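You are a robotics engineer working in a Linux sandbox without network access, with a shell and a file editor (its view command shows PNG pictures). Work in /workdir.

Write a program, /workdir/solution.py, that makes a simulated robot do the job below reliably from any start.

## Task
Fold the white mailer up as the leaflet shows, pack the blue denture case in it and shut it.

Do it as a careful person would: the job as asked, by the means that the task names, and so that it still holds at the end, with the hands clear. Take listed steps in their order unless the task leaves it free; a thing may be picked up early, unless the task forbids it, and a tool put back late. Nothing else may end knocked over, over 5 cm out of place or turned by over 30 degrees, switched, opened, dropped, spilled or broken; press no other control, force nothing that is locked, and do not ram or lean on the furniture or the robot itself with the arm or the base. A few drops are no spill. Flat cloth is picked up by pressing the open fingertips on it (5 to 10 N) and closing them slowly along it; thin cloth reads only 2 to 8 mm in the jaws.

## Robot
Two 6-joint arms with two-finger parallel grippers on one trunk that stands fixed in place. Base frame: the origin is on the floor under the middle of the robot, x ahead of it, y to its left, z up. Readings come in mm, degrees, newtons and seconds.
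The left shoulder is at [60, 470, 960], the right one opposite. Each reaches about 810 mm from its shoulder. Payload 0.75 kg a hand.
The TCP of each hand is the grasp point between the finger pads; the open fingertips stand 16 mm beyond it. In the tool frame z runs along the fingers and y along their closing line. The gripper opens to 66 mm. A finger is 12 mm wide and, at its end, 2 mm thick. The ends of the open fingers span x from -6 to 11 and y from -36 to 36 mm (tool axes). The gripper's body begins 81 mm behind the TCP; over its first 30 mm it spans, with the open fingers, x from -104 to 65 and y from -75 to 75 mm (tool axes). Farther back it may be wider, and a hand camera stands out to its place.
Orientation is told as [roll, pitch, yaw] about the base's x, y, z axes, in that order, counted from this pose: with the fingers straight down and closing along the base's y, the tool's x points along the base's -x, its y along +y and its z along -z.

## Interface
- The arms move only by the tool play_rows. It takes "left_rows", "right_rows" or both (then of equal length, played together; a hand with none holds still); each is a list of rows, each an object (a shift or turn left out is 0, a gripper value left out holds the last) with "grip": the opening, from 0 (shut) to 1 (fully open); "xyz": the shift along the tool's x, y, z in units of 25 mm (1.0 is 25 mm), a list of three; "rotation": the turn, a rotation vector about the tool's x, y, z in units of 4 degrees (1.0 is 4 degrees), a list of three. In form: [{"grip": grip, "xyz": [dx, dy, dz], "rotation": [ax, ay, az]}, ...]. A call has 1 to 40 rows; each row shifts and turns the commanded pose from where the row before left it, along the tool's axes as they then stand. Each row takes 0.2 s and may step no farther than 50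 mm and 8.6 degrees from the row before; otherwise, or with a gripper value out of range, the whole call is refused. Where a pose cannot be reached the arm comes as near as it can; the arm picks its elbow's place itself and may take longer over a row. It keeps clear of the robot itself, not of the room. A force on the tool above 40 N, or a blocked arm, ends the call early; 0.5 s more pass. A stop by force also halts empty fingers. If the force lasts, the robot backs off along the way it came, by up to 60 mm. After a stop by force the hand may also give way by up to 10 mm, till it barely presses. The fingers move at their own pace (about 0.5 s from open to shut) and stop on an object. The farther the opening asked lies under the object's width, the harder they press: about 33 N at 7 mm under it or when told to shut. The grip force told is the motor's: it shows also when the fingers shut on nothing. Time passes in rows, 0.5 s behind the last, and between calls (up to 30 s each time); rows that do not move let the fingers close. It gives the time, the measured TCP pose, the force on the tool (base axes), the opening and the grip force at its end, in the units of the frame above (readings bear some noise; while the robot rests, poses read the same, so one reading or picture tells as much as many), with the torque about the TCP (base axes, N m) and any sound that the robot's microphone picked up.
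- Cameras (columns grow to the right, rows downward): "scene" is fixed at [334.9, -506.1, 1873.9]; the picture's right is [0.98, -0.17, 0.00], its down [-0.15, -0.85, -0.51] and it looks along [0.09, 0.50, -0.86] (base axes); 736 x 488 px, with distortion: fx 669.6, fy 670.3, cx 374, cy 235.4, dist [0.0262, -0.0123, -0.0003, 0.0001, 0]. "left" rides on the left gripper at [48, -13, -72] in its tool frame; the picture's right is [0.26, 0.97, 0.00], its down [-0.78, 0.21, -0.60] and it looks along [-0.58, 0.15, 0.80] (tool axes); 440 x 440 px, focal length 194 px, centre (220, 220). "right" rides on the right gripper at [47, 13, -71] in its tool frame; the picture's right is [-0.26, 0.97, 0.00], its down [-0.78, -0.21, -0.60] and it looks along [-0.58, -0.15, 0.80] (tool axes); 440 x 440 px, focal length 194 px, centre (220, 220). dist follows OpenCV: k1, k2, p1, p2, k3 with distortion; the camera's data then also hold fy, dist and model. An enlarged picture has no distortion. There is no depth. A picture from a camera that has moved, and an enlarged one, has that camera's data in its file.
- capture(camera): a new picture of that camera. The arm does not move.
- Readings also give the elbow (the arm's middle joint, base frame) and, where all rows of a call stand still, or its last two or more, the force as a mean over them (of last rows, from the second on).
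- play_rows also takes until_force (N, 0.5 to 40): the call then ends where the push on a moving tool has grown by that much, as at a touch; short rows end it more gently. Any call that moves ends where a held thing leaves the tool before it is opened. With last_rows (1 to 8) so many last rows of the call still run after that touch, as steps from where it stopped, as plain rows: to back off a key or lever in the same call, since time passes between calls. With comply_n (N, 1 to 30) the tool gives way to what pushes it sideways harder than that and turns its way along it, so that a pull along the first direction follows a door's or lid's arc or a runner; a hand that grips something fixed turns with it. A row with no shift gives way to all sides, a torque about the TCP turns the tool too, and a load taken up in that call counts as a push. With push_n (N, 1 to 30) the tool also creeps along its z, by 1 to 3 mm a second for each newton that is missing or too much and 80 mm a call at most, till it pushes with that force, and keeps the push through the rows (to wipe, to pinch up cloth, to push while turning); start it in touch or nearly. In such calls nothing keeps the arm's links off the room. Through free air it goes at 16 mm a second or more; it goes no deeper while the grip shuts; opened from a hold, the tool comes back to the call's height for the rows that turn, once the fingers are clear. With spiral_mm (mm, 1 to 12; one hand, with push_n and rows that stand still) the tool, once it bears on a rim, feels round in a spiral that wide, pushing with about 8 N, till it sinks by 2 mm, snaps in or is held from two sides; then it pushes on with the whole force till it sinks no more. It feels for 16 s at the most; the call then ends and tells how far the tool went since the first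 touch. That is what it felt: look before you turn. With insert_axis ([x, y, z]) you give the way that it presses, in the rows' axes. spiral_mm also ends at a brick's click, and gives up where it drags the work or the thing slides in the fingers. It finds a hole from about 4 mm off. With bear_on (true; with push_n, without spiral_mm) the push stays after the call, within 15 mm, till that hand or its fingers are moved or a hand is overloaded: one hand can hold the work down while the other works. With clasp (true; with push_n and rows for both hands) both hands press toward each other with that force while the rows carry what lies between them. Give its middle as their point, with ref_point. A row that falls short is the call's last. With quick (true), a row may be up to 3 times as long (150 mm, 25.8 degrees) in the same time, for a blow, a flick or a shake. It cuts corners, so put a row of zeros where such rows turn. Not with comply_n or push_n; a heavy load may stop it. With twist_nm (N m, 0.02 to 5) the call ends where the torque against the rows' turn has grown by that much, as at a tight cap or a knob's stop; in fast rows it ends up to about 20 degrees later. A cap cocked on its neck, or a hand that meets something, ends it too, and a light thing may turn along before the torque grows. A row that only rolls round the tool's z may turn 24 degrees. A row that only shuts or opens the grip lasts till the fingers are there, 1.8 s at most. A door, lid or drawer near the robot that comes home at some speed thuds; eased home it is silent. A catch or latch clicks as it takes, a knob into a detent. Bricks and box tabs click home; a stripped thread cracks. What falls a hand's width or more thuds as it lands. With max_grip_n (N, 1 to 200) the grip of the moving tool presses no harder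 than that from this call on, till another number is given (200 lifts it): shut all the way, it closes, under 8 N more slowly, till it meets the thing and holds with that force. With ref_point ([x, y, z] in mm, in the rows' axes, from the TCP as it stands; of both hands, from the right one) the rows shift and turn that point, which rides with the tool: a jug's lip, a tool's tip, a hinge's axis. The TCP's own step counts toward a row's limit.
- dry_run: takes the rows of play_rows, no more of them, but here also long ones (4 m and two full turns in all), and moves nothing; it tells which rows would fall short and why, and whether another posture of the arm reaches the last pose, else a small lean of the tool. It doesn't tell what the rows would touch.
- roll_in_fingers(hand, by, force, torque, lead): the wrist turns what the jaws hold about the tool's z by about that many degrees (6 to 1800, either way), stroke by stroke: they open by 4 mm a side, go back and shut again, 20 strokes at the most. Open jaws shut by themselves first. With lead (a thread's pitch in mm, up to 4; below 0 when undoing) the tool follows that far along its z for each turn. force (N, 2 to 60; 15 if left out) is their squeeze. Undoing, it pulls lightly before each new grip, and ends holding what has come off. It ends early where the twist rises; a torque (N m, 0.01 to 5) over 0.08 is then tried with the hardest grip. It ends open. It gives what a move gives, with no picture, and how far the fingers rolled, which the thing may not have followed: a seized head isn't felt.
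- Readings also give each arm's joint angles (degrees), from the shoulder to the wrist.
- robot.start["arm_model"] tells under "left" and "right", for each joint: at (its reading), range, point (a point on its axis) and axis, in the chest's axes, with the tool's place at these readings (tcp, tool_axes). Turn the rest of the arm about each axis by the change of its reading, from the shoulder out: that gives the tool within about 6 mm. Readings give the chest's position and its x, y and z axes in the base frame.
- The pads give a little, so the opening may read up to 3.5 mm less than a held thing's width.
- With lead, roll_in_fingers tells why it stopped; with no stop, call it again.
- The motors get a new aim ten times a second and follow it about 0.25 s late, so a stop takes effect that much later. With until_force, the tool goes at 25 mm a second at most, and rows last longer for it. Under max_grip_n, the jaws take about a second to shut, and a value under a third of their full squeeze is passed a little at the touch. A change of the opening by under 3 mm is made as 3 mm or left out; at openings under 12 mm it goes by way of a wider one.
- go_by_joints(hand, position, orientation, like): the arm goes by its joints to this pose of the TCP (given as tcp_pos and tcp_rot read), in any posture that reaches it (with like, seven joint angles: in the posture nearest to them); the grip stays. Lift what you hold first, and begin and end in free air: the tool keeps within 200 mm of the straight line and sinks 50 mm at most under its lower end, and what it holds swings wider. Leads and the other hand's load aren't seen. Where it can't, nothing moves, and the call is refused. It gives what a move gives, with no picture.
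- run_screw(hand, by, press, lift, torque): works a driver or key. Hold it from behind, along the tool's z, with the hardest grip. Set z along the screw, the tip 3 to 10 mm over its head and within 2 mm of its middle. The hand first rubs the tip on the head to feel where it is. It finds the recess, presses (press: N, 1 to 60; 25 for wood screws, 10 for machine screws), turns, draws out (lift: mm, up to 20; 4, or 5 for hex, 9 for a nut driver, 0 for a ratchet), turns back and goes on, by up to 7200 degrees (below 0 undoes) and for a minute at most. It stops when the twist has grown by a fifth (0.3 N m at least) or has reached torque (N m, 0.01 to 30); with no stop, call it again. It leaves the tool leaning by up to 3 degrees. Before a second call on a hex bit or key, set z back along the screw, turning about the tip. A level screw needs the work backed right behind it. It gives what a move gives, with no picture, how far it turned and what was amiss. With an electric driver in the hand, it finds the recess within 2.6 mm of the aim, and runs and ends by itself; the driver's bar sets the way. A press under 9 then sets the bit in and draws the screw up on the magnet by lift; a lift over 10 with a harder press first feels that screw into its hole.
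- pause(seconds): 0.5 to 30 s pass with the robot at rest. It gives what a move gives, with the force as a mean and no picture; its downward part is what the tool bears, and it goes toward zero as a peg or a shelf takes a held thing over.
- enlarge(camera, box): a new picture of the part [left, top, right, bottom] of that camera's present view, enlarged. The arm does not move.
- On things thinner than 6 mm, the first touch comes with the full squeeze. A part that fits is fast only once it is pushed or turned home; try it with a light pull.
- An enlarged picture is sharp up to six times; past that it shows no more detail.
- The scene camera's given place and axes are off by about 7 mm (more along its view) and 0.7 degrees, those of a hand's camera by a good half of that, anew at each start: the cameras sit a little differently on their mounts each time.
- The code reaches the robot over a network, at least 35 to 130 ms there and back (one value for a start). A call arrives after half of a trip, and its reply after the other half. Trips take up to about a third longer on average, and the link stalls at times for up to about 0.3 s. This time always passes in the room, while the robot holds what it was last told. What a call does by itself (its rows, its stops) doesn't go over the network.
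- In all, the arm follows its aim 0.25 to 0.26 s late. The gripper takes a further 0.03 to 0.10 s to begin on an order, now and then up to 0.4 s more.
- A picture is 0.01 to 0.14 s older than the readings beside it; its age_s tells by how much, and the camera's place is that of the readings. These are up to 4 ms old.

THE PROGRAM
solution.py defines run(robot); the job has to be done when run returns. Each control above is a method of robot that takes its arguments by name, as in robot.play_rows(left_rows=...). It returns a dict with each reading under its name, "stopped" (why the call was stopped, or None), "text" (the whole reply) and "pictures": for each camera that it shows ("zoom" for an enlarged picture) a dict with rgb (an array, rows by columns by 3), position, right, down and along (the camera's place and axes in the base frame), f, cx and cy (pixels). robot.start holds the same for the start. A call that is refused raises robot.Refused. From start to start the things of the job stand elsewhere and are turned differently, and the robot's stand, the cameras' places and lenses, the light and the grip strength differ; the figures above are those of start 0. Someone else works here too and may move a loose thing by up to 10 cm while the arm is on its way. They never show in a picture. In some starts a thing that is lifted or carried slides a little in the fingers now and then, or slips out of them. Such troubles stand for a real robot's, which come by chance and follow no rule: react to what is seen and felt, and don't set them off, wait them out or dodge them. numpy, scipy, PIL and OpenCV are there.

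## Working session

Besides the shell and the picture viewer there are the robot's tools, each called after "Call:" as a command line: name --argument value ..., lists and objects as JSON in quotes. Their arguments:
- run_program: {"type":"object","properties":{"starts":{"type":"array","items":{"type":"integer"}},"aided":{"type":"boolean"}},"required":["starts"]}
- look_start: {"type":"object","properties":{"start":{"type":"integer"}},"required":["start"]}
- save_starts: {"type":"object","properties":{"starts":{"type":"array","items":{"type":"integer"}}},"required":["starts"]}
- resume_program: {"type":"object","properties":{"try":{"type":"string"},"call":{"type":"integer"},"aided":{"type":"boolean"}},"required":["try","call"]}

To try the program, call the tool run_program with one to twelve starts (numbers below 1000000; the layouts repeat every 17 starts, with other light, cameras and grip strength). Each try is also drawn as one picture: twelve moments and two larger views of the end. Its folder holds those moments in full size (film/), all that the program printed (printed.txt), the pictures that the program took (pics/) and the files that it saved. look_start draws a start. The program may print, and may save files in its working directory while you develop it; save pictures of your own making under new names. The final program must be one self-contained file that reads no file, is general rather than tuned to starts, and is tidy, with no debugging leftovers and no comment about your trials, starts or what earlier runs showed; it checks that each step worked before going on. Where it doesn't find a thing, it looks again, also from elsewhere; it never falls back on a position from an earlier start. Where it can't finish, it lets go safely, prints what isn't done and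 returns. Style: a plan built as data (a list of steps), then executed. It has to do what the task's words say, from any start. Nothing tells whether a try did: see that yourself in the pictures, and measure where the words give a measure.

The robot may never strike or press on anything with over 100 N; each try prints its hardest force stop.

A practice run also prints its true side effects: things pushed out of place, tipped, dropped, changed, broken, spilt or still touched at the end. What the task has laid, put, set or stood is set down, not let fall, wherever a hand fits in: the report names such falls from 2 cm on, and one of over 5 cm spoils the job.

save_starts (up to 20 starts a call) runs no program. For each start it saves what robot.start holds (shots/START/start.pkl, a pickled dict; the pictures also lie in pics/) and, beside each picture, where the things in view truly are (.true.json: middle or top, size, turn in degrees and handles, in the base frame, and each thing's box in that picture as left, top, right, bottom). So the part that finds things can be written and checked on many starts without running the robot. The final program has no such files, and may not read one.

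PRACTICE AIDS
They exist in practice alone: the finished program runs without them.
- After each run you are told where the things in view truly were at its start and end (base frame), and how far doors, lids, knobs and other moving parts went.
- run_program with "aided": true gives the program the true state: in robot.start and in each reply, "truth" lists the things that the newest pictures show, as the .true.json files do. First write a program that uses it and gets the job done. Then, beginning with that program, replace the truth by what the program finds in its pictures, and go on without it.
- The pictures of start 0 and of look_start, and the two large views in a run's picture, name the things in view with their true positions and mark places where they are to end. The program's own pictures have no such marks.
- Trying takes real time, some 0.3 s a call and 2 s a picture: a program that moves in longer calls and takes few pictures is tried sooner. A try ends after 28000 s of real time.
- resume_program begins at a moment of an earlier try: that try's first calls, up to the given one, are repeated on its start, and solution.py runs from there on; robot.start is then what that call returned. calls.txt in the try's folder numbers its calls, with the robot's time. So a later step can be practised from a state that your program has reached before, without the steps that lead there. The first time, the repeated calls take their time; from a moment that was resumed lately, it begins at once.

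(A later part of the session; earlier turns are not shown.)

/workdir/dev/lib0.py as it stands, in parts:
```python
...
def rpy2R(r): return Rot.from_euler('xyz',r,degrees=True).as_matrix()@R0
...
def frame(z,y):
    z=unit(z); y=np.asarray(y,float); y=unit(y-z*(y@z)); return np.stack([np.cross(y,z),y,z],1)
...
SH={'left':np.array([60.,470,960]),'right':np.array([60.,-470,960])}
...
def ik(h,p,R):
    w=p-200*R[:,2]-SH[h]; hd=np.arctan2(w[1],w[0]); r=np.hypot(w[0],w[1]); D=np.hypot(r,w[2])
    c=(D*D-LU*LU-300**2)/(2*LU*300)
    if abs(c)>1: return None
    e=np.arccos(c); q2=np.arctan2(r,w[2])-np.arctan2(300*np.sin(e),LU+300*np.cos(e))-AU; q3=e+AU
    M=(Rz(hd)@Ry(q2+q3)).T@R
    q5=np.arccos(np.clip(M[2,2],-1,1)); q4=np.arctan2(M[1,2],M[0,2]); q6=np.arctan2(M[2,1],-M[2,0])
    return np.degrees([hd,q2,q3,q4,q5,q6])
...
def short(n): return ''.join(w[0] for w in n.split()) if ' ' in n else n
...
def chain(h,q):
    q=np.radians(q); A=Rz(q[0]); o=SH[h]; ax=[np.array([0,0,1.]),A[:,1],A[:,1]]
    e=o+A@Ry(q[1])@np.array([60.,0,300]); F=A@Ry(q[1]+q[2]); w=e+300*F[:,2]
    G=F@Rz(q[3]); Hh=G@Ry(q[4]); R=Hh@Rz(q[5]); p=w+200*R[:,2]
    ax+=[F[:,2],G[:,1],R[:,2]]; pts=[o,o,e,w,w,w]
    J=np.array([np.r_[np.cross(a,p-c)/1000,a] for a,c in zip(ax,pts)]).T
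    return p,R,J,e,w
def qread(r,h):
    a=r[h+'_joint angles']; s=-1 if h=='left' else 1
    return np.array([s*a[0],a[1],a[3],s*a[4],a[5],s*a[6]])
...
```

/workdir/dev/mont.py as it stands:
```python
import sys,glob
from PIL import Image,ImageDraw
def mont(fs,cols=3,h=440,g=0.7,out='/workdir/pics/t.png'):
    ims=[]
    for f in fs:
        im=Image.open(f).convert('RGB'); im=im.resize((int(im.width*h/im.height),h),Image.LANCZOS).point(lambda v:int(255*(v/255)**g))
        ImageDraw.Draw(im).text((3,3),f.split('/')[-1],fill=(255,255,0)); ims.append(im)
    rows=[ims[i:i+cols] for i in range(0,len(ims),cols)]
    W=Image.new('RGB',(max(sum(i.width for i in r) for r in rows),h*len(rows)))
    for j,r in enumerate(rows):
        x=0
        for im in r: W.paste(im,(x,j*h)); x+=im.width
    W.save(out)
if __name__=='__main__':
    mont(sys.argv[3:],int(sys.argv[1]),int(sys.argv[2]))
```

Call:
run_program --starts '[10]' --aided true

```text
start 10: the program ran to its end; ended at 112 s after 73 calls; force stops 0; side effects: none; picture: runs/013_start10/film.png
truly, at the start (base frame, mm): white mailer middle [429.0, 57.0, 741.0], turned -40.0 degrees; blue denture case middle [570.0, -127.0, 754.0], turned 92.0 degrees; white mailer inside top [431.0, 60.0, 743.0], turned -40.0 degrees; white mailer left back ear middle [404.0, 178.0, 741.0], turned to 0.0 degrees (shut 90.0, open 0.0); white mailer left wall top middle [325.0, 144.0, 741.0], turned to 0.0 degrees (shut 90.0, open 0.0); white mailer left outer wall middle [348.0, 125.0, 741.0], turned to -0.0 degrees (shut 90.0, open 0.0); white mailer left inner wall middle [303.0, 163.0, 741.0], turned to 0.0 degrees (shut 90.0, open 0.0); white mailer left lid wing middle [463.0, 231.0, 741.0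], turned to 0.0 degrees (shut 90.0, open 0.0); white mailer back wall middle [479.0, 117.0, 741.0], turned to -0.0 degrees (shut 90.0, open 0.0); white mailer left front ear middle [305.0, 61.0, 741.0], turned to -0.0 degrees (shut 90.0, open 0.0); white mailer lid middle [528.0, 175.0, 741.0], turned to -0.0 degrees (shut 90.0, open 0.0); white mailer front wall middle [379.0, -2.0, 741.0], turned to 0.0 degrees (shut 90.0, open 0.0); white mailer tuck flap middle [575.0, 231.0, 741.0], turned to -0.0 degrees (shut 90.0, open 0.0); white mailer right front ear middle [454.0, -64.0, 741.0], turned to -0.0 degrees (shut 90.0, open 0.0); white mailer right back ear middle [552.0, 53.0, 741.0], turned to 0.0 degrees (shut 90.0, open 0.0); white mailer right lid wing middle [594.0, 120.0, 741.0], turned to 0.0 degrees (shut 90.0, open 0.0)
truly, at the end (base frame, mm): white mailer middle [429.0, 57.0, 741.0], turned -40.0 degrees; blue denture case middle [570.0, -127.0, 754.0], turned 92.0 degrees; white mailer inside top [431.0, 60.0, 743.0], turned -40.0 degrees; white mailer front wall middle [379.0, -2.0, 741.0], turned to 0.0 degrees (shut 90.0, open 0.0); white mailer right front ear middle [454.0, -64.0, 741.0], turned to -0.0 degrees (shut 90.0, open 0.0); white mailer right outer wall middle [509.0, -11.0, 741.0], turned to -0.0 degrees (shut 90.0, open 0.0); white mailer right wall top middle [532.0, -30.0, 741.0], turned to -0.0 degrees (shut 90.0, open 0.0); white mailer right inner wall middle [554.0, -49.0, 741.0], turned to -0.0 degrees (shut 90.0, open 0.0); white mailer back wall middle [479.0, 117.0, 741.0], turned to -0.0 degrees (shut 90.0, open 0.0); white mailer left front ear middle [305.0, 61.0, 741.0], turned to -0.0 degrees (shut 90.0, open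 0.0); white mailer right back ear middle [552.0, 53.0, 741.0], turned to 0.0 degrees (shut 90.0, open 0.0); white mailer left outer wall middle [348.0, 125.0, 741.0], turned to -0.0 degrees (shut 90.0, open 0.0); white mailer left wall top middle [325.0, 144.0, 741.0], turned to 0.0 degrees (shut 90.0, open 0.0); white mailer left back ear middle [404.0, 178.0, 741.0], turned to 0.0 degrees (shut 90.0, open 0.0); white mailer left inner wall middle [303.0, 163.0, 741.0], turned to 0.0 degrees (shut 90.0, open 0.0); white mailer lid middle [528.0, 175.0, 741.0], turned to -0.0 degrees (shut 90.0, open 0.0)
truly, parts that move: white mailer left back ear turns from 90 (shut) to 0 (open) degrees: 0 at the start, 0 to 0 on the way, 0 at the end; white mailer left wall top turns from 90 (shut) to 0 (open) degrees: 0 at the start, 0 to 0 on the way, 0 at the end; white mailer left outer wall turns from 90 (shut) to 0 (open) degrees: -0 at the start, -0 to -0 on the way, -0 at the end; white mailer left inner wall turns from 90 (shut) to 0 (open) degrees: 0 at the start, 0 to 0 on the way, 0 at the end; white mailer left lid wing turns from 90 (shut) to 0 (open) degrees: 0 at the start, 0 to 0 on the way, 0 at the end; white mailer back wall turns from 90 (shut) to 0 (open) degrees: -0 at the start, -0 to -0 on the way, -0 at the end; white mailer left front ear turns from 90 (shut) to 0 (open) degrees: -0 at the start, -0 to -0 on the way, -0 at the end; white mailer lid turns from 90 (shut) to 0 (open) degrees: -0 at the start, -0 to -0 on the way, -0 at the end
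jgo right [35. 35. 80.  0. 40.  0.] got [35. 36. 80.  0. 40. -0.] []
jgo left [-45.   5. 110.   0.  60. -30.] got [-45.   6. 110.  -0.  60. -30.] []
jgo right [ 20.  10. 120. -30.  40.  60.] got [ 20.  12. 120. -30.  40.  60.] []
jgo left [-45.  25.  85.  30.  50.  40.] got [-45.  26.  86.  30.  50.  40.] []
jgo right [ 10.  50.  45.  20.  70. -40.] got [ 10.  51.  46.  20.  70. -40.] []
jgo left [-35. -10. 140. -20.  30.  10.] got [-35.  -9. 140. -20.  30.  10.] []
jgo left [-49.  19. 110.   6.  31. -13.] got [-48.  20. 111.   5.  31. -12.] []
jgo left [-51.  24. 117.  82.  19. -90.] got [-50.  24. 117.  82.  19. -90.] []
jgo left [-48.  39.  80.  -3.  52.  -6.] got [-48.  39.  81.  -2.  52.  -6.] []
jgo left [  7. -21. 123.   0.  78.   7.] got [  7. -20. 123.  -0.  78.   7.] []
jgo right [54. 43. 72.  7. 30. -3.] got [54. 46. 72.  7. 30. -3.] []
jgo right [ 54.  49.  74. -24.   8.  26.] got [ 54.  50.  74. -23.   8.  25.] []
jgo right [ 48.  44.  74.  14.  40. -13.] got [ 49.  46.  74.  14.  40. -12.] []
```

```bash
cd /workdir; d=$(ls -d runs/* | tail -1); echo $d; python3 - $d <<'E'
import sys; sys.path.insert(0,'/workdir/dev')
from lib0 import *
np.set_printoptions(precision=2)
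L=pickle.load(open(sys.argv[1]+'/log.pkl','rb'))[:30]
for hi,h in enumerate(('left','right')):
    D=[];Tq=[];S=[];prev=None
    for r,cmd,qs in L:
        p=np.array(r[h+'_tcp_pos']);R=rpy2R(r[h+'_tcp_rot'])
        q=ik(h,p,R); qc=qs[hi]; J=chain(h,q)[2]
        tau=J.T@np.r_[r[h+'_contact_force'],r[h+'_moment']]
        D.append(q-qc);Tq.append(tau);S.append(np.zeros(6) if prev is None else qc-prev);prev=qc
    D,Tq,S=map(np.array,(D,Tq,S))
    for j in range(6):
        out=''
        for g in range(3):
            sl=slice(g*10+1,g*10+6); s=np.sign(S[sl,j]); d=D[sl,j]; t=Tq[sl,j]
            allk=np.polyfit(np.radians(D[g*10:g*10+10,j]),Tq[g*10:g*10+10,j],1)
            out+=f' | dq+ {d[s>0].mean():5.2f} dq- {d[s<0].mean():5.2f} t+ {t[s>0].mean():5.2f} t- {t[s<0].mean():5.2f} k {allk[0]:5.0f}'
        print(h[0],j,out)
E
```

```text
runs/013_start10
l 0  | dq+ -0.23 dq-  0.26 t+  0.00 t-  0.30 k    15 | dq+ -0.18 dq-  0.25 t+  0.14 t- -0.02 k    23 | dq+ -0.12 dq-  0.39 t+ -0.04 t-  0.01 k   -11
l 1  | dq+  0.41 dq-  1.53 t+  0.19 t-  0.48 k    23 | dq+  0.42 dq-  1.90 t+  0.08 t-  0.10 k    -2 | dq+  0.39 dq-  0.96 t+ -0.26 t-  0.73 k    46
l 2  | dq+  0.18 dq-  0.77 t+ -1.18 t-  0.95 k   109 | dq+  0.16 dq-  0.97 t+ -1.32 t-  1.17 k   142 | dq+ -0.04 dq-  0.67 t+ -0.55 t-  0.66 k    86
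l 3  | dq+ -0.13 dq-  0.18 t+  0.04 t-  0.09 k     2 | dq+ -0.25 dq- -0.20 t+ -0.07 t-  0.01 k    -6 | dq+ -0.40 dq-  0.11 t+ -0.11 t-  0.12 k    12
l 4  | dq+  0.10 dq-  0.25 t+  0.55 t- -0.00 k    -5 | dq+ -0.19 dq-  0.34 t+ -0.42 t-  0.87 k    62 | dq+  0.18 dq-  0.35 t+  0.09 t-  0.09 k    25
l 5  | dq+ -0.26 dq-  0.49 t+ -0.01 t-  0.08 k     4 | dq+ -0.21 dq-  0.50 t+ -0.03 t-  0.03 k     5 | dq+  0.45 dq-  0.34 t+ -0.05 t-  0.04 k     5
r 0  | dq+ -0.13 dq-  0.22 t+  0.37 t-  0.11 k     7 | dq+ -0.35 dq-  0.28 t+ -0.18 t-  0.32 k    44 | dq+ -0.19 dq-  0.25 t+  0.31 t- -0.17 k   -65
r 1  | dq+  0.36 dq-  1.95 t+ -0.26 t-  0.63 k    36 | dq+  0.23 dq-  1.15 t+ -0.18 t-  0.53 k    27 | dq+  0.88 dq-  2.51 t+  0.09 t-  0.10 k     4
r 2  | dq+  0.25 dq-  1.08 t+ -0.87 t-  1.45 k   124 | dq+  0.11 dq-  0.90 t+ -0.52 t-  0.61 k    78 | dq+ -0.14 dq-  0.46 t+ -0.38 t-  1.78 k    41
r 3  | dq+ -0.27 dq-  0.08 t+ -0.03 t-  0.00 k    -0 | dq+ -0.04 dq-  0.27 t+ -0.00 t-  0.04 k     4 | dq+ -0.58 dq- -0.14 t+ -0.02 t-  0.02 k    11
r 4  | dq+  0.20 dq-  0.20 t+  0.06 t- -0.14 k  -141 | dq+ -0.19 dq-  0.19 t+ -0.16 t- -0.05 k    30 | dq+  0.19 dq-  0.78 t+  0.22 t- -0.25 k    18
r 5  | dq+ -0.08 dq-  0.42 t+ -0.07 t-  0.05 k     6 | dq+ -0.49 dq-  0.39 t+ -0.05 t-  0.05 k     4 | dq+ -0.09 dq-  0.37 t+ -0.06 t-  0.05 k     7
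```

```bash
cd /workdir; cat >> dev/lib0.py <<'E'
def grav(h,q):
    p,R,J,e,w=chain(h,q); o=SH[h]; ax=J[3:].T
    ms=[(0.8,o+0.68*(e-o),2),(0.74,e+0.62*(w-e),3),(0.85,w+80*R[:,2],5)]
    pts=[o,o,e,w,w,w]
    return np.array([sum(ax[j]@np.cross((c-pts[j])/1000,[0,0,-9.81*m]) for m,c,n in ms if j<n) for j in range(6)])
E
python3 - <<'E'
import sys; sys.path.insert(0,'/workdir/dev')
from lib0 import *
np.set_printoptions(precision=3)
L=pickle.load(open('runs/013_start10/log.pkl','rb'))[:30]
X=[];
for hi,h in enumerate(('left','right')):
    prev=None
    for i,(r,cmd,qs) in enumerate(L):
        p=np.array(r[h+'_tcp_pos']);R=rpy2R(r[h+'_tcp_rot'])
        q=ik(h,p,R); qc=qs[hi]
        if 1<=i%10<6: X.append((hi,qread(r,h)-qc,np.sign(qc-prev),grav(h,qc),q-qread(r,h)))
        prev=qc
print('ik-read mean',np.mean([x[4] for x in X],0),'sd',np.std([x[4] for x in X],0))
for hi in (0,1):
  for j in range(6):
    d=np.array([x[1][j] for x in X if x[0]==hi]);s=np.array([x[2][j] for x in X if x[0]==hi]);g=np.array([x[3][j] for x in X if x[0]==hi])
    A=np.c_[g,s,s*abs(g)] if j in(1,2) else np.c_[g,s]
    c=np.linalg.lstsq(A,d,rcond=None)[0]; print(hi,j,c,'res',np.round(np.std(d-A@c),3),'g',g.min().round(1),g.max().round(1))
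E
python3 dev/mont.py 4 380 $(ls runs/013_start10/pics/*.png | grep -v 000_ | tail -12)
```

```text
ik-read mean [ 0.005 -0.136  0.144 -0.02  -0.022  0.024] sd [0.039 0.041 0.07  0.06  0.054 0.086]
0 0 [ 0.    -0.227] res 0.098 g 0.0 0.0
0 1 [ 0.19   0.233 -0.141] res 0.125 g 3.4 8.1
0 2 [ 0.092  0.034 -0.111] res 0.147 g 3.0 3.9
0 3 [ 0.638 -0.118] res 0.152 g -0.3 0.1
0 4 [ 0.879 -0.126] res 0.211 g 0.0 0.3
0 5 [ 0.   -0.28] res 0.202 g 0.0 0.0
1 0 [ 0.    -0.233] res 0.144 g 0.0 0.0
1 1 [ 0.175  0.043 -0.088] res 0.227 g 5.3 9.6
1 2 [ 0.075  0.178 -0.156] res 0.387 g 2.8 4.0
1 3 [ 1.452 -0.154] res 0.154 g -0.2 0.2
1 4 [ 1.183 -0.106] res 0.316 g 0.0 0.4
1 5 [ 0.    -0.273] res 0.266 g 0.0 0.0
```

View /workdir/pics/t.png

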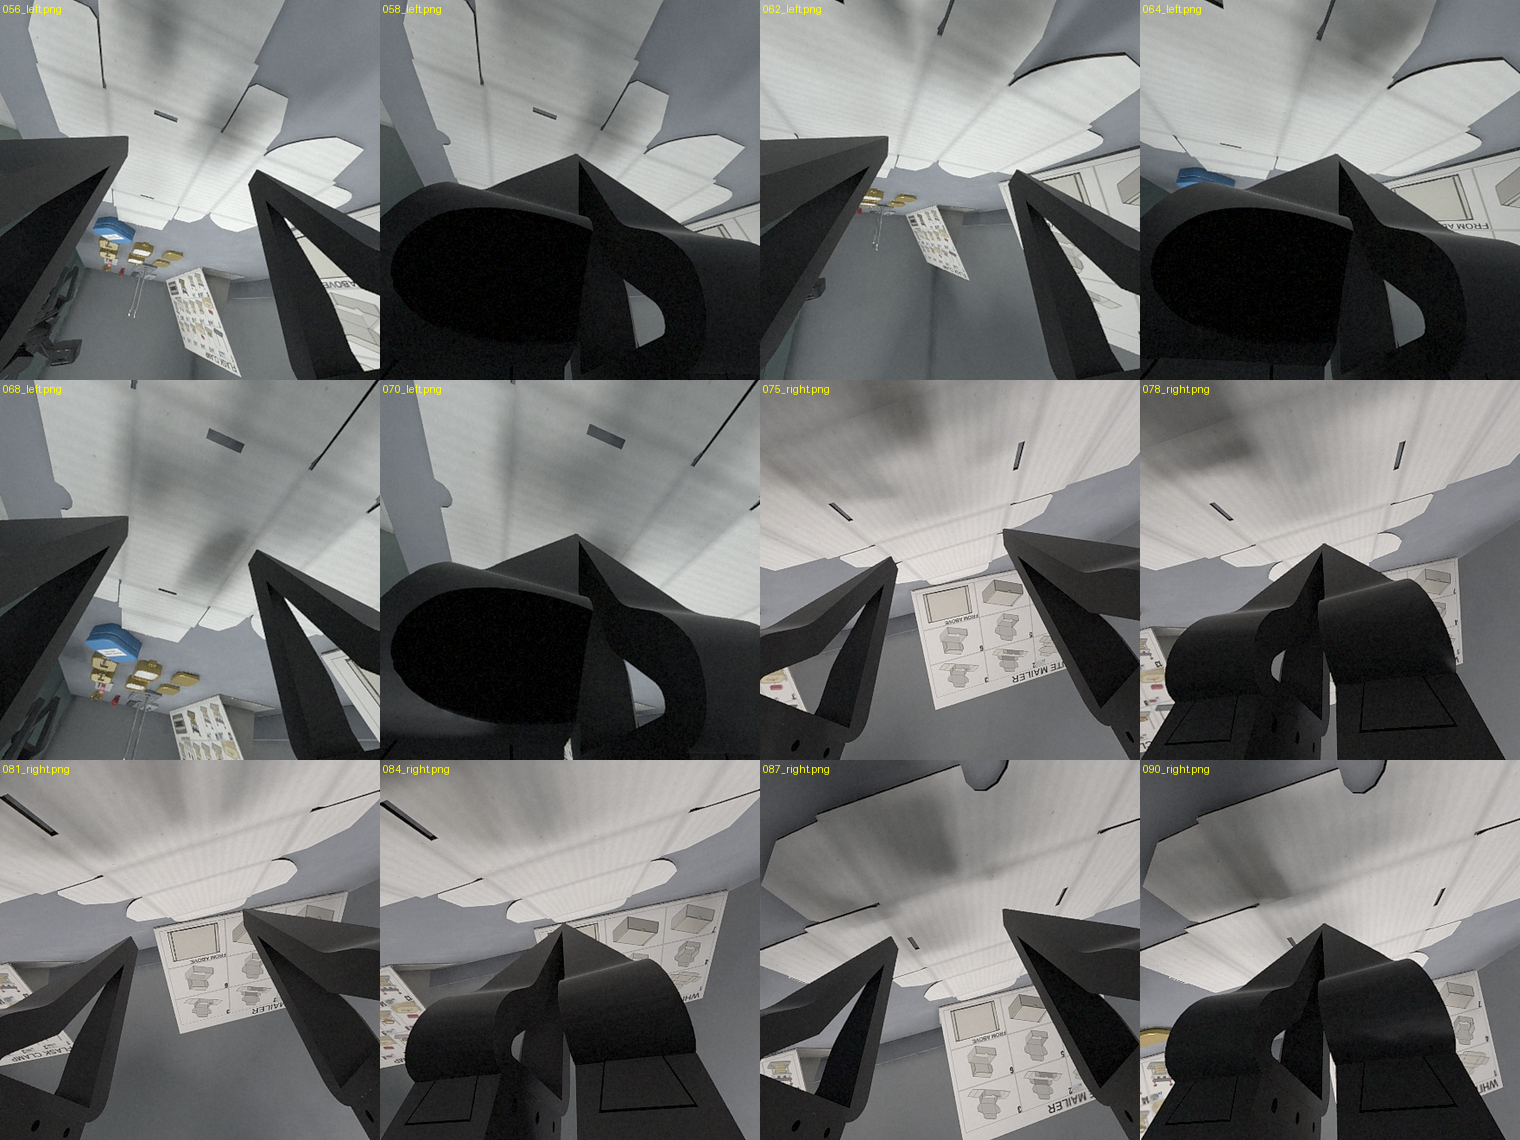

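```bash
cd /workdir; mkdir -p src; cat > src/a_geom.py <<'E'
import cv2
import numpy as np
from scipy.spatial.transform import Rotation

HANDS = ("left", "right")
UP = np.array([0.0, 0.0, 1.0])


# ---------------------------------------------------------------- frames

def unit(v):
    v = np.asarray(v, float)
    return v / np.linalg.norm(v)


def wrap(degrees):
    return (np.asarray(degrees) + 180.0) % 360.0 - 180.0


def cross(a, b):
    return np.array([a[1] * b[2] - a[2] * b[1], a[2] * b[0] - a[0] * b[2], a[0] * b[1] - a[1] * b[0]])


def turn(axis, degrees):
    """Rotation matrix about a unit axis."""
    x, y, z = axis
    k = np.array([[0, -z, y], [z, 0, -x], [-y, x, 0]], float)
    a = np.radians(degrees)
    return np.eye(3) + np.sin(a) * k + (1 - np.cos(a)) * k @ k


def turn_y(degrees):
    c, s = np.cos(np.radians(degrees)), np.sin(np.radians(degrees))
    return np.array([[c, 0, s], [0, 1, 0], [-s, 0, c]])


def turn_z(degrees):
    c, s = np.cos(np.radians(degrees)), np.sin(np.radians(degrees))
    return np.array([[c, -s, 0], [s, c, 0], [0, 0, 1]])


def pose(rotation=np.eye(3), position=(0, 0, 0)):
    t = np.eye(4)
    t[:3, :3], t[:3, 3] = rotation, position
    return t


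def inverse(t):
    return pose(t[:3, :3].T, -t[:3, :3].T @ t[:3, 3])


def place(t, points):
    return np.asarray(points, float) @ t[:3, :3].T + t[:3, 3]


def rotation_vector(matrix):
    return np.degrees(cv2.Rodrigues(np.ascontiguousarray(matrix))[0].ravel())


def from_rotation_vector(degrees):
    return cv2.Rodrigues(np.radians(np.asarray(degrees, float)))[0]


def aim(along, closing):
    """Tool axes with the fingers along one direction and closing as nearly as can be along another."""
    z = unit(along)
    y = unit(np.asarray(closing, float) - z * (z @ closing))
    return np.stack([cross(y, z), y, z], 1)


def slant(heading, lean):
    """Direction that leans from straight down toward a heading."""
    h, a = np.radians([heading, lean])
    return np.array([np.cos(h) * np.sin(a), np.sin(h) * np.sin(a), -np.cos(a)])


def blend(a, b, share):
    step = rotation_vector(a[:3, :3].T @ b[:3, :3])
    return pose(a[:3, :3] @ from_rotation_vector(step * share), a[:3, 3] + (b[:3, 3] - a[:3, 3]) * share)


def gap(a, b):
    """Distance and angle between two poses."""
    return np.linalg.norm(a[:3, 3] - b[:3, 3]), np.linalg.norm(rotation_vector(a[:3, :3].T @ b[:3, :3]))


TOOL_DOWN = np.diag([-1.0, 1.0, -1.0])


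def read_pose(reply, hand):
    angles = Rotation.from_euler("xyz", reply[hand + "_tcp_rot"], degrees=True)
    return pose(angles.as_matrix() @ TOOL_DOWN, reply[hand + "_tcp_pos"])


def told_angles(t):
    return Rotation.from_matrix(t[:3, :3] @ TOOL_DOWN).as_euler("xyz", degrees=True)


# ---------------------------------------------------------------- the arms' kinematics

SHOULDER = {"left": np.array([60.0, 470.0, 960.0]), "right": np.array([60.0, -470.0, 960.0])}
UPPER_ARM = np.array([59.5, 0.0, 300.0])
FOREARM = 300.0
WRIST_TO_TCP = 200.0
JOINT_LOW = np.array([-175.0, -104.0, 2.0, -175.0, -105.0, -175.0])
JOINT_HIGH = np.array([175.0, 70.0, 178.0, 175.0, 126.0, 175.0])


def chain(hand, q):
    """Tool pose, and a point and an axis for each joint."""
    base = turn_z(q[0])
    shoulder = SHOULDER[hand]
    elbow = shoulder + base @ turn_y(q[1]) @ UPPER_ARM
    fore = base @ turn_y(q[1] + q[2])
    wrist = elbow + FOREARM * fore[:, 2]
    rolled = fore @ turn_z(q[3])
    tool = rolled @ turn_y(q[4]) @ turn_z(q[5])
    points = np.array([shoulder, shoulder, elbow, wrist, wrist, wrist])
    axes = np.array([UP, base[:, 1], base[:, 1], fore[:, 2], rolled[:, 1], tool[:, 2]])
    return pose(tool, wrist + WRIST_TO_TCP * tool[:, 2]), points, axes


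def forward(hand, q):
    return chain(hand, q)[0]


def postures(hand, t):
    """The two wrist postures that give a tool pose; none where the arm is too short."""
    w = t[:3, 3] - WRIST_TO_TCP * t[:3, 2] - SHOULDER[hand]
    out, upper = np.hypot(w[0], w[1]), np.linalg.norm(UPPER_ARM)
    bend = (w @ w - upper ** 2 - FOREARM ** 2) / (2 * upper * FOREARM)
    if abs(bend) >= 1:
        return []
    bend, offset = np.arccos(bend), np.arctan2(UPPER_ARM[0], UPPER_ARM[2])
    lift = np.arctan2(out, w[2]) - np.arctan2(FOREARM * np.sin(bend), upper + FOREARM * np.cos(bend))
    arm = np.degrees([np.arctan2(w[1], w[0]), lift - offset, bend + offset])
    m = (turn_z(arm[0]) @ turn_y(arm[1] + arm[2])).T @ t[:3, :3]
    a, b, c = np.degrees([np.arctan2(m[1, 2], m[0, 2]), np.arccos(np.clip(m[2, 2], -1, 1)),
                          np.arctan2(m[2, 1], -m[2, 0])])
    return [np.r_[arm, a, b, c], np.r_[arm, wrap(a + 180), -b, wrap(c + 180)]]


def nearest_posture(hand, t, near):
    options = [near + wrap(q - near) for q in postures(hand, t)]
    return min(options, key=lambda q: np.abs(q - near).sum()) if options else None


def joint_torques(hand, q, point, force):
    _, points, axes = chain(hand, q)
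    return (axes * np.cross((point - points) / 1000.0, force)).sum(1)


def gravity_torques(hand, q):
    tool, points, axes = chain(hand, q)
    shoulder, elbow, wrist = points[0], points[2], points[3]
    masses = ((0.8, shoulder + 0.68 * (elbow - shoulder), 2), (0.74, elbow + 0.62 * (wrist - elbow), 3),
              (0.85, wrist + 80 * tool[:3, 2], 5))
    total = np.zeros(6)
    for mass, centre, joints in masses:
        lever = (centre - points[:joints]) / 1000.0
        total[:joints] += 9.81 * mass * (axes[:joints, 1] * lever[:, 0] - axes[:joints, 0] * lever[:, 1])
    return total
E
cat > src/b_model.py <<'E'


# ---------------------------------------------------------------- the mailer
# Mailer frame: origin on the bench under the middle of the floor panel, x toward the right wall,
# y toward the lid, z up. Outlines run anticlockwise on the flat blank.

CARD = 2.9
FLOOR_X, FLOOR_Y, WALL = 78.2, 51.5, 53.0
EAR_X, WING_X, LID_Y, TUCK_Y = 75.0, 67.0, 104.5, 204.0
TOP_X, INNER_X, INNER_END = 131.3, 138.2, 190.6


def mirrored(points, sx=1, sy=1):
    points = np.array(points, float) * (sx, sy)
    return points if sx * sy > 0 else points[::-1]


def both_halves(right_half):
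    return np.vstack([mirrored(right_half), mirrored(right_half, -1)])


def mailer_panels():
    """name: (parent, point on the crease, direction away from the crease, outline)."""
    notch = [(10.6 * np.sin(a), -105.2 + 10.6 * np.cos(a)) for a in np.radians([15, 45, 70, 90])]
    corner = [(43 + 20.7 * np.cos(a), 231 + 20.7 * np.sin(a)) for a in np.radians([0, 22, 45, 68, 90])]
    ear = [(EAR_X, 55.3), (119.2, 55.3), (123.5, 59.6), (123.5, 87.8), (97.6, 102.0), (EAR_X, 103.5)]
    wing = [(WING_X, 107.7), (76, 108.7), (84.3, 112.7), (94.3, 122), (104.2, 134.5), (112.5, 149),
            (112.5, 182.2), (WING_X, 198.7)]
    panels = {
        "floor": (None, (0, 0), (1, 0), both_halves([(FLOOR_X, -FLOOR_Y), (FLOOR_X, FLOOR_Y)])),
        "front": ("floor", (0, -FLOOR_Y), (0, -1), both_halves(notch + [(76.2, -105.2), (76.2, -FLOOR_Y)])),
        "back": ("floor", (0, FLOOR_Y), (0, 1), both_halves([(76.2, FLOOR_Y), (76.2, LID_Y)])),
        "lid": ("back", (0, LID_Y), (0, 1), both_halves([(68.8, LID_Y), (68.8, 205.0)])),
        "tuck": ("lid", (0, TUCK_Y), (0, 1), both_halves([(63.7, TUCK_Y)] + corner)),
    }
    for side, s in (("left", -1), ("right", 1)):
        outer = [(FLOOR_X, -53.2), (132.9, -53.2), (132.9, 53.2), (FLOOR_X, 53.2)]
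        top = [(TOP_X, -49.7), (INNER_X, -49.4), (INNER_X, 49.4), (TOP_X, 49.7)]
        inner = [(INNER_X, -49.4), (INNER_END, -46.4), (INNER_END, 46.4), (INNER_X, 49.4)]
        panels[side + " outer"] = ("floor", (s * FLOOR_X, 0), (s, 0), mirrored(outer, s))
        panels[side + " top"] = (side + " outer", (s * TOP_X, 0), (s, 0), mirrored(top, s))
        panels[side + " inner"] = (side + " top", (s * INNER_X, 0), (s, 0), mirrored(inner, s))
        panels[side + " front ear"] = ("front", (s * EAR_X, 0), (s, 0), mirrored(ear, s, -1))
        panels[side + " back ear"] = ("back", (s * EAR_X, 0), (s, 0), mirrored(ear, s))
        panels[side + " wing"] = ("lid", (s * WING_X, 0), (s, 0), mirrored(wing, s))
    return panels


PANELS = mailer_panels()
CREASES = tuple(name for name in PANELS if name != "floor")
SLOTS = [mirrored([(70.1, -11), (70.1, 11), (74.7, 11), (74.7, -11)], s) for s in (-1, 1)]


def panel_frames(angles):
    """For each panel the map from flat-blank coordinates into the mailer frame."""
    frames = {}
    for name, (parent, point, away, _) in PANELS.items():
        if parent is None:
            frames[name] = np.eye(4)
            continue
        r = turn((away[1], -away[0], 0), angles.get(name, 0.0))
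        pivot = np.array([point[0], point[1], CARD / 2])
        frames[name] = frames[parent] @ pose(r, pivot - r @ pivot)
    return frames


def inside_outline(outline, points):
    a, b = outline[:, None], np.roll(outline, -1, 0)[:, None]
    x, y = points[None, :, 0], points[None, :, 1]
    spans = (a[..., 1] > y) != (b[..., 1] > y)
    at = a[..., 0] + (y - a[..., 1]) * (b[..., 0] - a[..., 0]) / (b[..., 1] - a[..., 1] + 1e-9)
    return (spans & (x < at)).sum(0) % 2 == 1


def on_blank(points):
    return np.any([inside_outline(p[3], points) for p in PANELS.values()], 0)


def outline_samples(spacing=5.0):
    """Points along every panel's outline: panel index, point, outward normal, and whether the edge is a cut one."""
    rows = []
    loops = [(i, p[3]) for i, p in enumerate(PANELS.values())] + [(0, slot) for slot in SLOTS]
    for index, loop in loops:
        for a, b in zip(loop, np.roll(loop, -1, 0)):
            length = np.linalg.norm(b - a)
            count = max(1, int(length / spacing))
            normal = np.array([b[1] - a[1], a[0] - b[0]]) / length
            rows += [(index, *(a + (b - a) * (k + 0.5) / count), *normal) for k in range(count)]
    rows = np.array(rows)
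    panel, points, normals = rows[:, 0].astype(int), rows[:, 1:3], rows[:, 3:5]
    beyond = points + 0.8 * normals
    in_slot = np.any([inside_outline(slot, beyond) for slot in SLOTS], 0)
    return panel, points, normals, ~on_blank(beyond) | in_slot
E
cat > dev/v1.py <<'E'
exec(open('/workdir/src/a_geom.py').read()); exec(open('/workdir/src/b_model.py').read())
import json,pickle,glob
np.set_printoptions(precision=2,suppress=True,linewidth=200)
def load(f):
    c=json.load(open(f[:-4]+'.json')); c['rgb']=cv2.imread(f)[...,::-1].copy(); return c
def campose(c):
    M=np.stack([c['right'],c['down'],c['along']],1); u,s,v=np.linalg.svd(M); return pose(u@v,c['position'])
def project(c,Pc):
    z=np.maximum(Pc[...,2],1e-3); x=Pc[...,0]/z;y=Pc[...,1]/z
    if 'dist' in c:
        k=c['dist']; r2=np.minimum(x*x+y*y,2); g=1+k[0]*r2+k[1]*r2*r2; x,y=x*g+2*k[2]*x*y+k[3]*(r2+2*x*x),y*g+k[2]*(r2+2*y*y)+2*k[3]*x*y
    return np.stack([c['cx']+c['f']*x,c['cy']+c.get('fy',c['f'])*y],-1)-0.5
PAN,PT,NR,CUT=outline_samples(3)
P3=np.c_[PT[CUT],np.full(CUT.sum(),CARD)]; N3=np.c_[NR[CUT],np.zeros(CUT.sum())]; T3=np.c_[-N3[:,1],N3[:,0],N3[:,2]]
def fit(c,M,ranges=(25,18,12,8,5,3,3),free=6):
    """M: blank->camera"""
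    g=cv2.GaussianBlur(np.log(c['rgb'].astype(np.float32).mean(2)+8),(0,0),0.7); H,W=g.shape
    lin=cv2.GaussianBlur(c['rgb'].astype(np.float32).mean(2),(0,0),0.7)
    for rg in ranges:
        Pc=place(M,P3); uv=project(c,Pc); t=project(c,place(M,P3+T3*.5))-uv; t/=np.linalg.norm(t,axis=1)[:,None]+1e-9
        n=np.c_[t[:,1],-t[:,0]]; o=project(c,place(M,P3+N3*.5))-uv; n*=np.sign((n*o).sum(1))[:,None]
        ok=(Pc[:,2]>20)&(uv[:,0]>3)&(uv[:,0]<W-4)&(uv[:,1]>3)&(uv[:,1]<H-4)
        s=np.arange(-rg-1,rg+1.01,0.5); X=(uv[:,None]+s[None,:,None]*n[:,None]).astype(np.float32)
        X=np.clip(X,-5,2000)
        pr=cv2.remap(lin,X[...,0],X[...,1],cv2.INTER_LINEAR,borderMode=cv2.BORDER_REPLICATE)
        white=np.percentile(pr[ok],85)
        d=(pr[:,:-2]-pr[:,2:]); outer=cv2.remap(lin,*(X+4*n[:,None].astype(np.float32)).transpose(2,0,1),cv2.INTER_LINEAR,borderMode=cv2.BORDER_REPLICATE)[:,1:-1]
        d=np.where((outer<0.25*white)|(pr[:,:-2]<0.5*white),0,d)
        sc=np.minimum(d,0.1*white)*1.0+d*0.1; sc=sc*np.exp(-0.5*(s[1:-1]/rg)**2)
        k=np.clip(sc.argmax(1),1,d.shape[1]-2); i=np.arange(len(k))
        for _ in range(3): k=np.clip(k+(d[i,k+1]>d[i,k])-(d[i,k-1]>d[i,k]).astype(int),1,d.shape[1]-2)
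        a,b_,c_=d[i,k-1],d[i,k],d[i,k+1]; off=s[1:-1][k]+0.5*np.clip(0.5*(a-c_)/(a-2*b_+c_-1e-6),-1,1)
        ok&=b_>0.03*white
        tgt=(uv*n).sum(1)+off
        for it in range(4):
            Pc=place(M,P3); uv=project(c,Pc); r=tgt-(uv*n).sum(1)
            J=[]
            for j in range(6):
                e=np.zeros(6);e[j]=0.05; J.append(((project(c,place(M@pose(from_rotation_vector(e[3:]),e[:3]),P3))-uv)*n).sum(1)/0.05)
            J=np.array(J).T; sg=max(0.5,rg/4); w=ok/(1+(r/sg)**2)**2
            pri=np.eye(6)*1e-2*sg
            if free==3: pri[[2,3,4],[2,3,4]]=1e9
            A=J.T@(J*w[:,None])+pri; e=np.linalg.solve(A,J.T@(w*r)); M=M@pose(from_rotation_vector(e[3:]),e[:3])
    return M,dict(ok=ok,r=r,uv=uv,n=n,cov=np.linalg.inv(A),Pc=Pc)
def draw(c,info,s=2):
    im=cv2.resize(c['rgb'][...,::-1],None,fx=s,fy=s,interpolation=cv2.INTER_CUBIC)
    for p,o,r in zip(info['uv'],info['ok'],info['r']):
        if abs(p).max()<2000: cv2.circle(im,tuple(((p+.5)*s).astype(int).tolist()),1,(0,255,0) if o and abs(r)<1 else (0,0,255) if o else (255,0,0),-1)
    return im
if __name__=='__main__':
    B=pose(turn_z(-40.2),(429,57,740)); out=[]
    for f in sorted(glob.glob('/workdir/runs/013_start10/pics/*_[lr]*.png')):
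        if '000_right' in f: continue
        c=load(f); C=campose(c); M,info=fit(c,inverse(C)@B); Ct=B@inverse(M)
        good=info['ok']&(abs(info['r'])<1)
        tipc=np.array([0,-25,100.])
        print(f[-13:],info['ok'].sum(),good.sum(),'dpos',Ct[:3,3]-C[:3,3],'drot',rotation_vector(Ct[:3,:3]@C[:3,:3].T),'dtip',place(Ct,tipc)-place(C,tipc),'rms',np.std(info['r'][good]).round(2))
        out.append(draw(c,info,1))
    cv2.imwrite('/workdir/pics/t.png',np.vstack([np.hstack([out[i] for i in r]) for r in((0,2,5,7),(9,13,15,17))]))
E
python3 dev/v1.py
```

```text
/000_left.png 483 475 dpos [ 7.86  2.4  -7.89] drot [-1.13  1.69  3.53] dtip [ 4.31  2.68 -9.16] rms 0.31
/004_left.png 466 452 dpos [ 7.18 -0.46 -8.3 ] drot [-1.02  1.61  4.  ] dtip [ 4.57  0.87 -9.49] rms 0.29
/010_left.png 460 444 dpos [ 8.76 -1.5  -7.09] drot [-1.38  2.    3.8 ] dtip [ 6.28 -0.26 -8.64] rms 0.29
/023_left.png 401 364 dpos [  2.16  -1.35 -12.58] drot [-2.17  0.74  4.01] dtip [  3.37  -1.07 -11.98] rms 0.37
/028_left.png 284 273 dpos [  6.63  -3.23 -11.35] drot [-2.08  1.54  3.54] dtip [  7.08  -2.89 -11.23] rms 0.28
/041_left.png 540 528 dpos [ 7.13 -6.43 -5.46] drot [-1.2   2.38  3.9 ] dtip [ 6.61 -4.75 -6.65] rms 0.28
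/046_left.png 488 481 dpos [ 7.79 -5.84 -6.22] drot [-1.39  2.15  4.01] dtip [ 7.16 -4.02 -7.41] rms 0.29
/056_left.png 448 437 dpos [ 7.92 -5.21 -6.09] drot [-1.21  2.17  4.19] dtip [ 7.4  -2.68 -7.55] rms 0.35
/058_left.png 282 271 dpos [ 8.33 -5.18 -5.86] drot [-1.21  2.22  4.26] dtip [ 7.79 -2.55 -7.38] rms 0.35
/062_left.png 251 242 dpos [12.89 -1.97 -3.99] drot [-2.34  1.18  4.04] dtip [13.95  2.15 -4.58] rms 0.36
/064_left.png 292 271 dpos [12.91 -2.46 -3.62] drot [-2.19  1.31  4.19] dtip [13.89  1.98 -4.49] rms 0.35
/068_left.png 287 273 dpos [ 6.45 -5.93 -6.98] drot [-0.61  1.95  3.98] dtip [ 5.33 -3.96 -8.11] rms 0.35
/070_left.png 105 80 dpos [-10.59 -18.28  -4.76] drot [ 2.86 -4.58  5.71] dtip [-1.07 -9.17 -2.23] rms 0.36
075_right.png 297 289 dpos [-3.13  0.33 -0.02] drot [ 1.57 -0.28 -0.23] dtip [-2.57  1.76  2.01] rms 0.27
078_right.png 291 282 dpos [-3.17  0.15 -0.02] drot [ 1.57 -0.31 -0.19] dtip [-2.64  1.62  2.04] rms 0.32
081_right.png 293 274 dpos [-4.8   0.49  1.12] drot [1.37 0.17 0.37] dtip [-5.35  1.73  2.55] rms 0.35
084_right.png 298 284 dpos [-4.45  0.54  0.95] drot [1.41 0.08 0.38] dtip [-4.95  1.82  2.53] rms 0.36
087_right.png 309 299 dpos [-3.43 -0.72 -1.21] drot [ 1.61 -0.45 -0.47] dtip [-2.38  1.01  0.73] rms 0.33
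090_right.png 267 252 dpos [-2.97 -0.57 -0.95] drot [ 1.62 -0.35 -0.3 ] dtip [-2.22  1.3   0.92] rms 0.33
```

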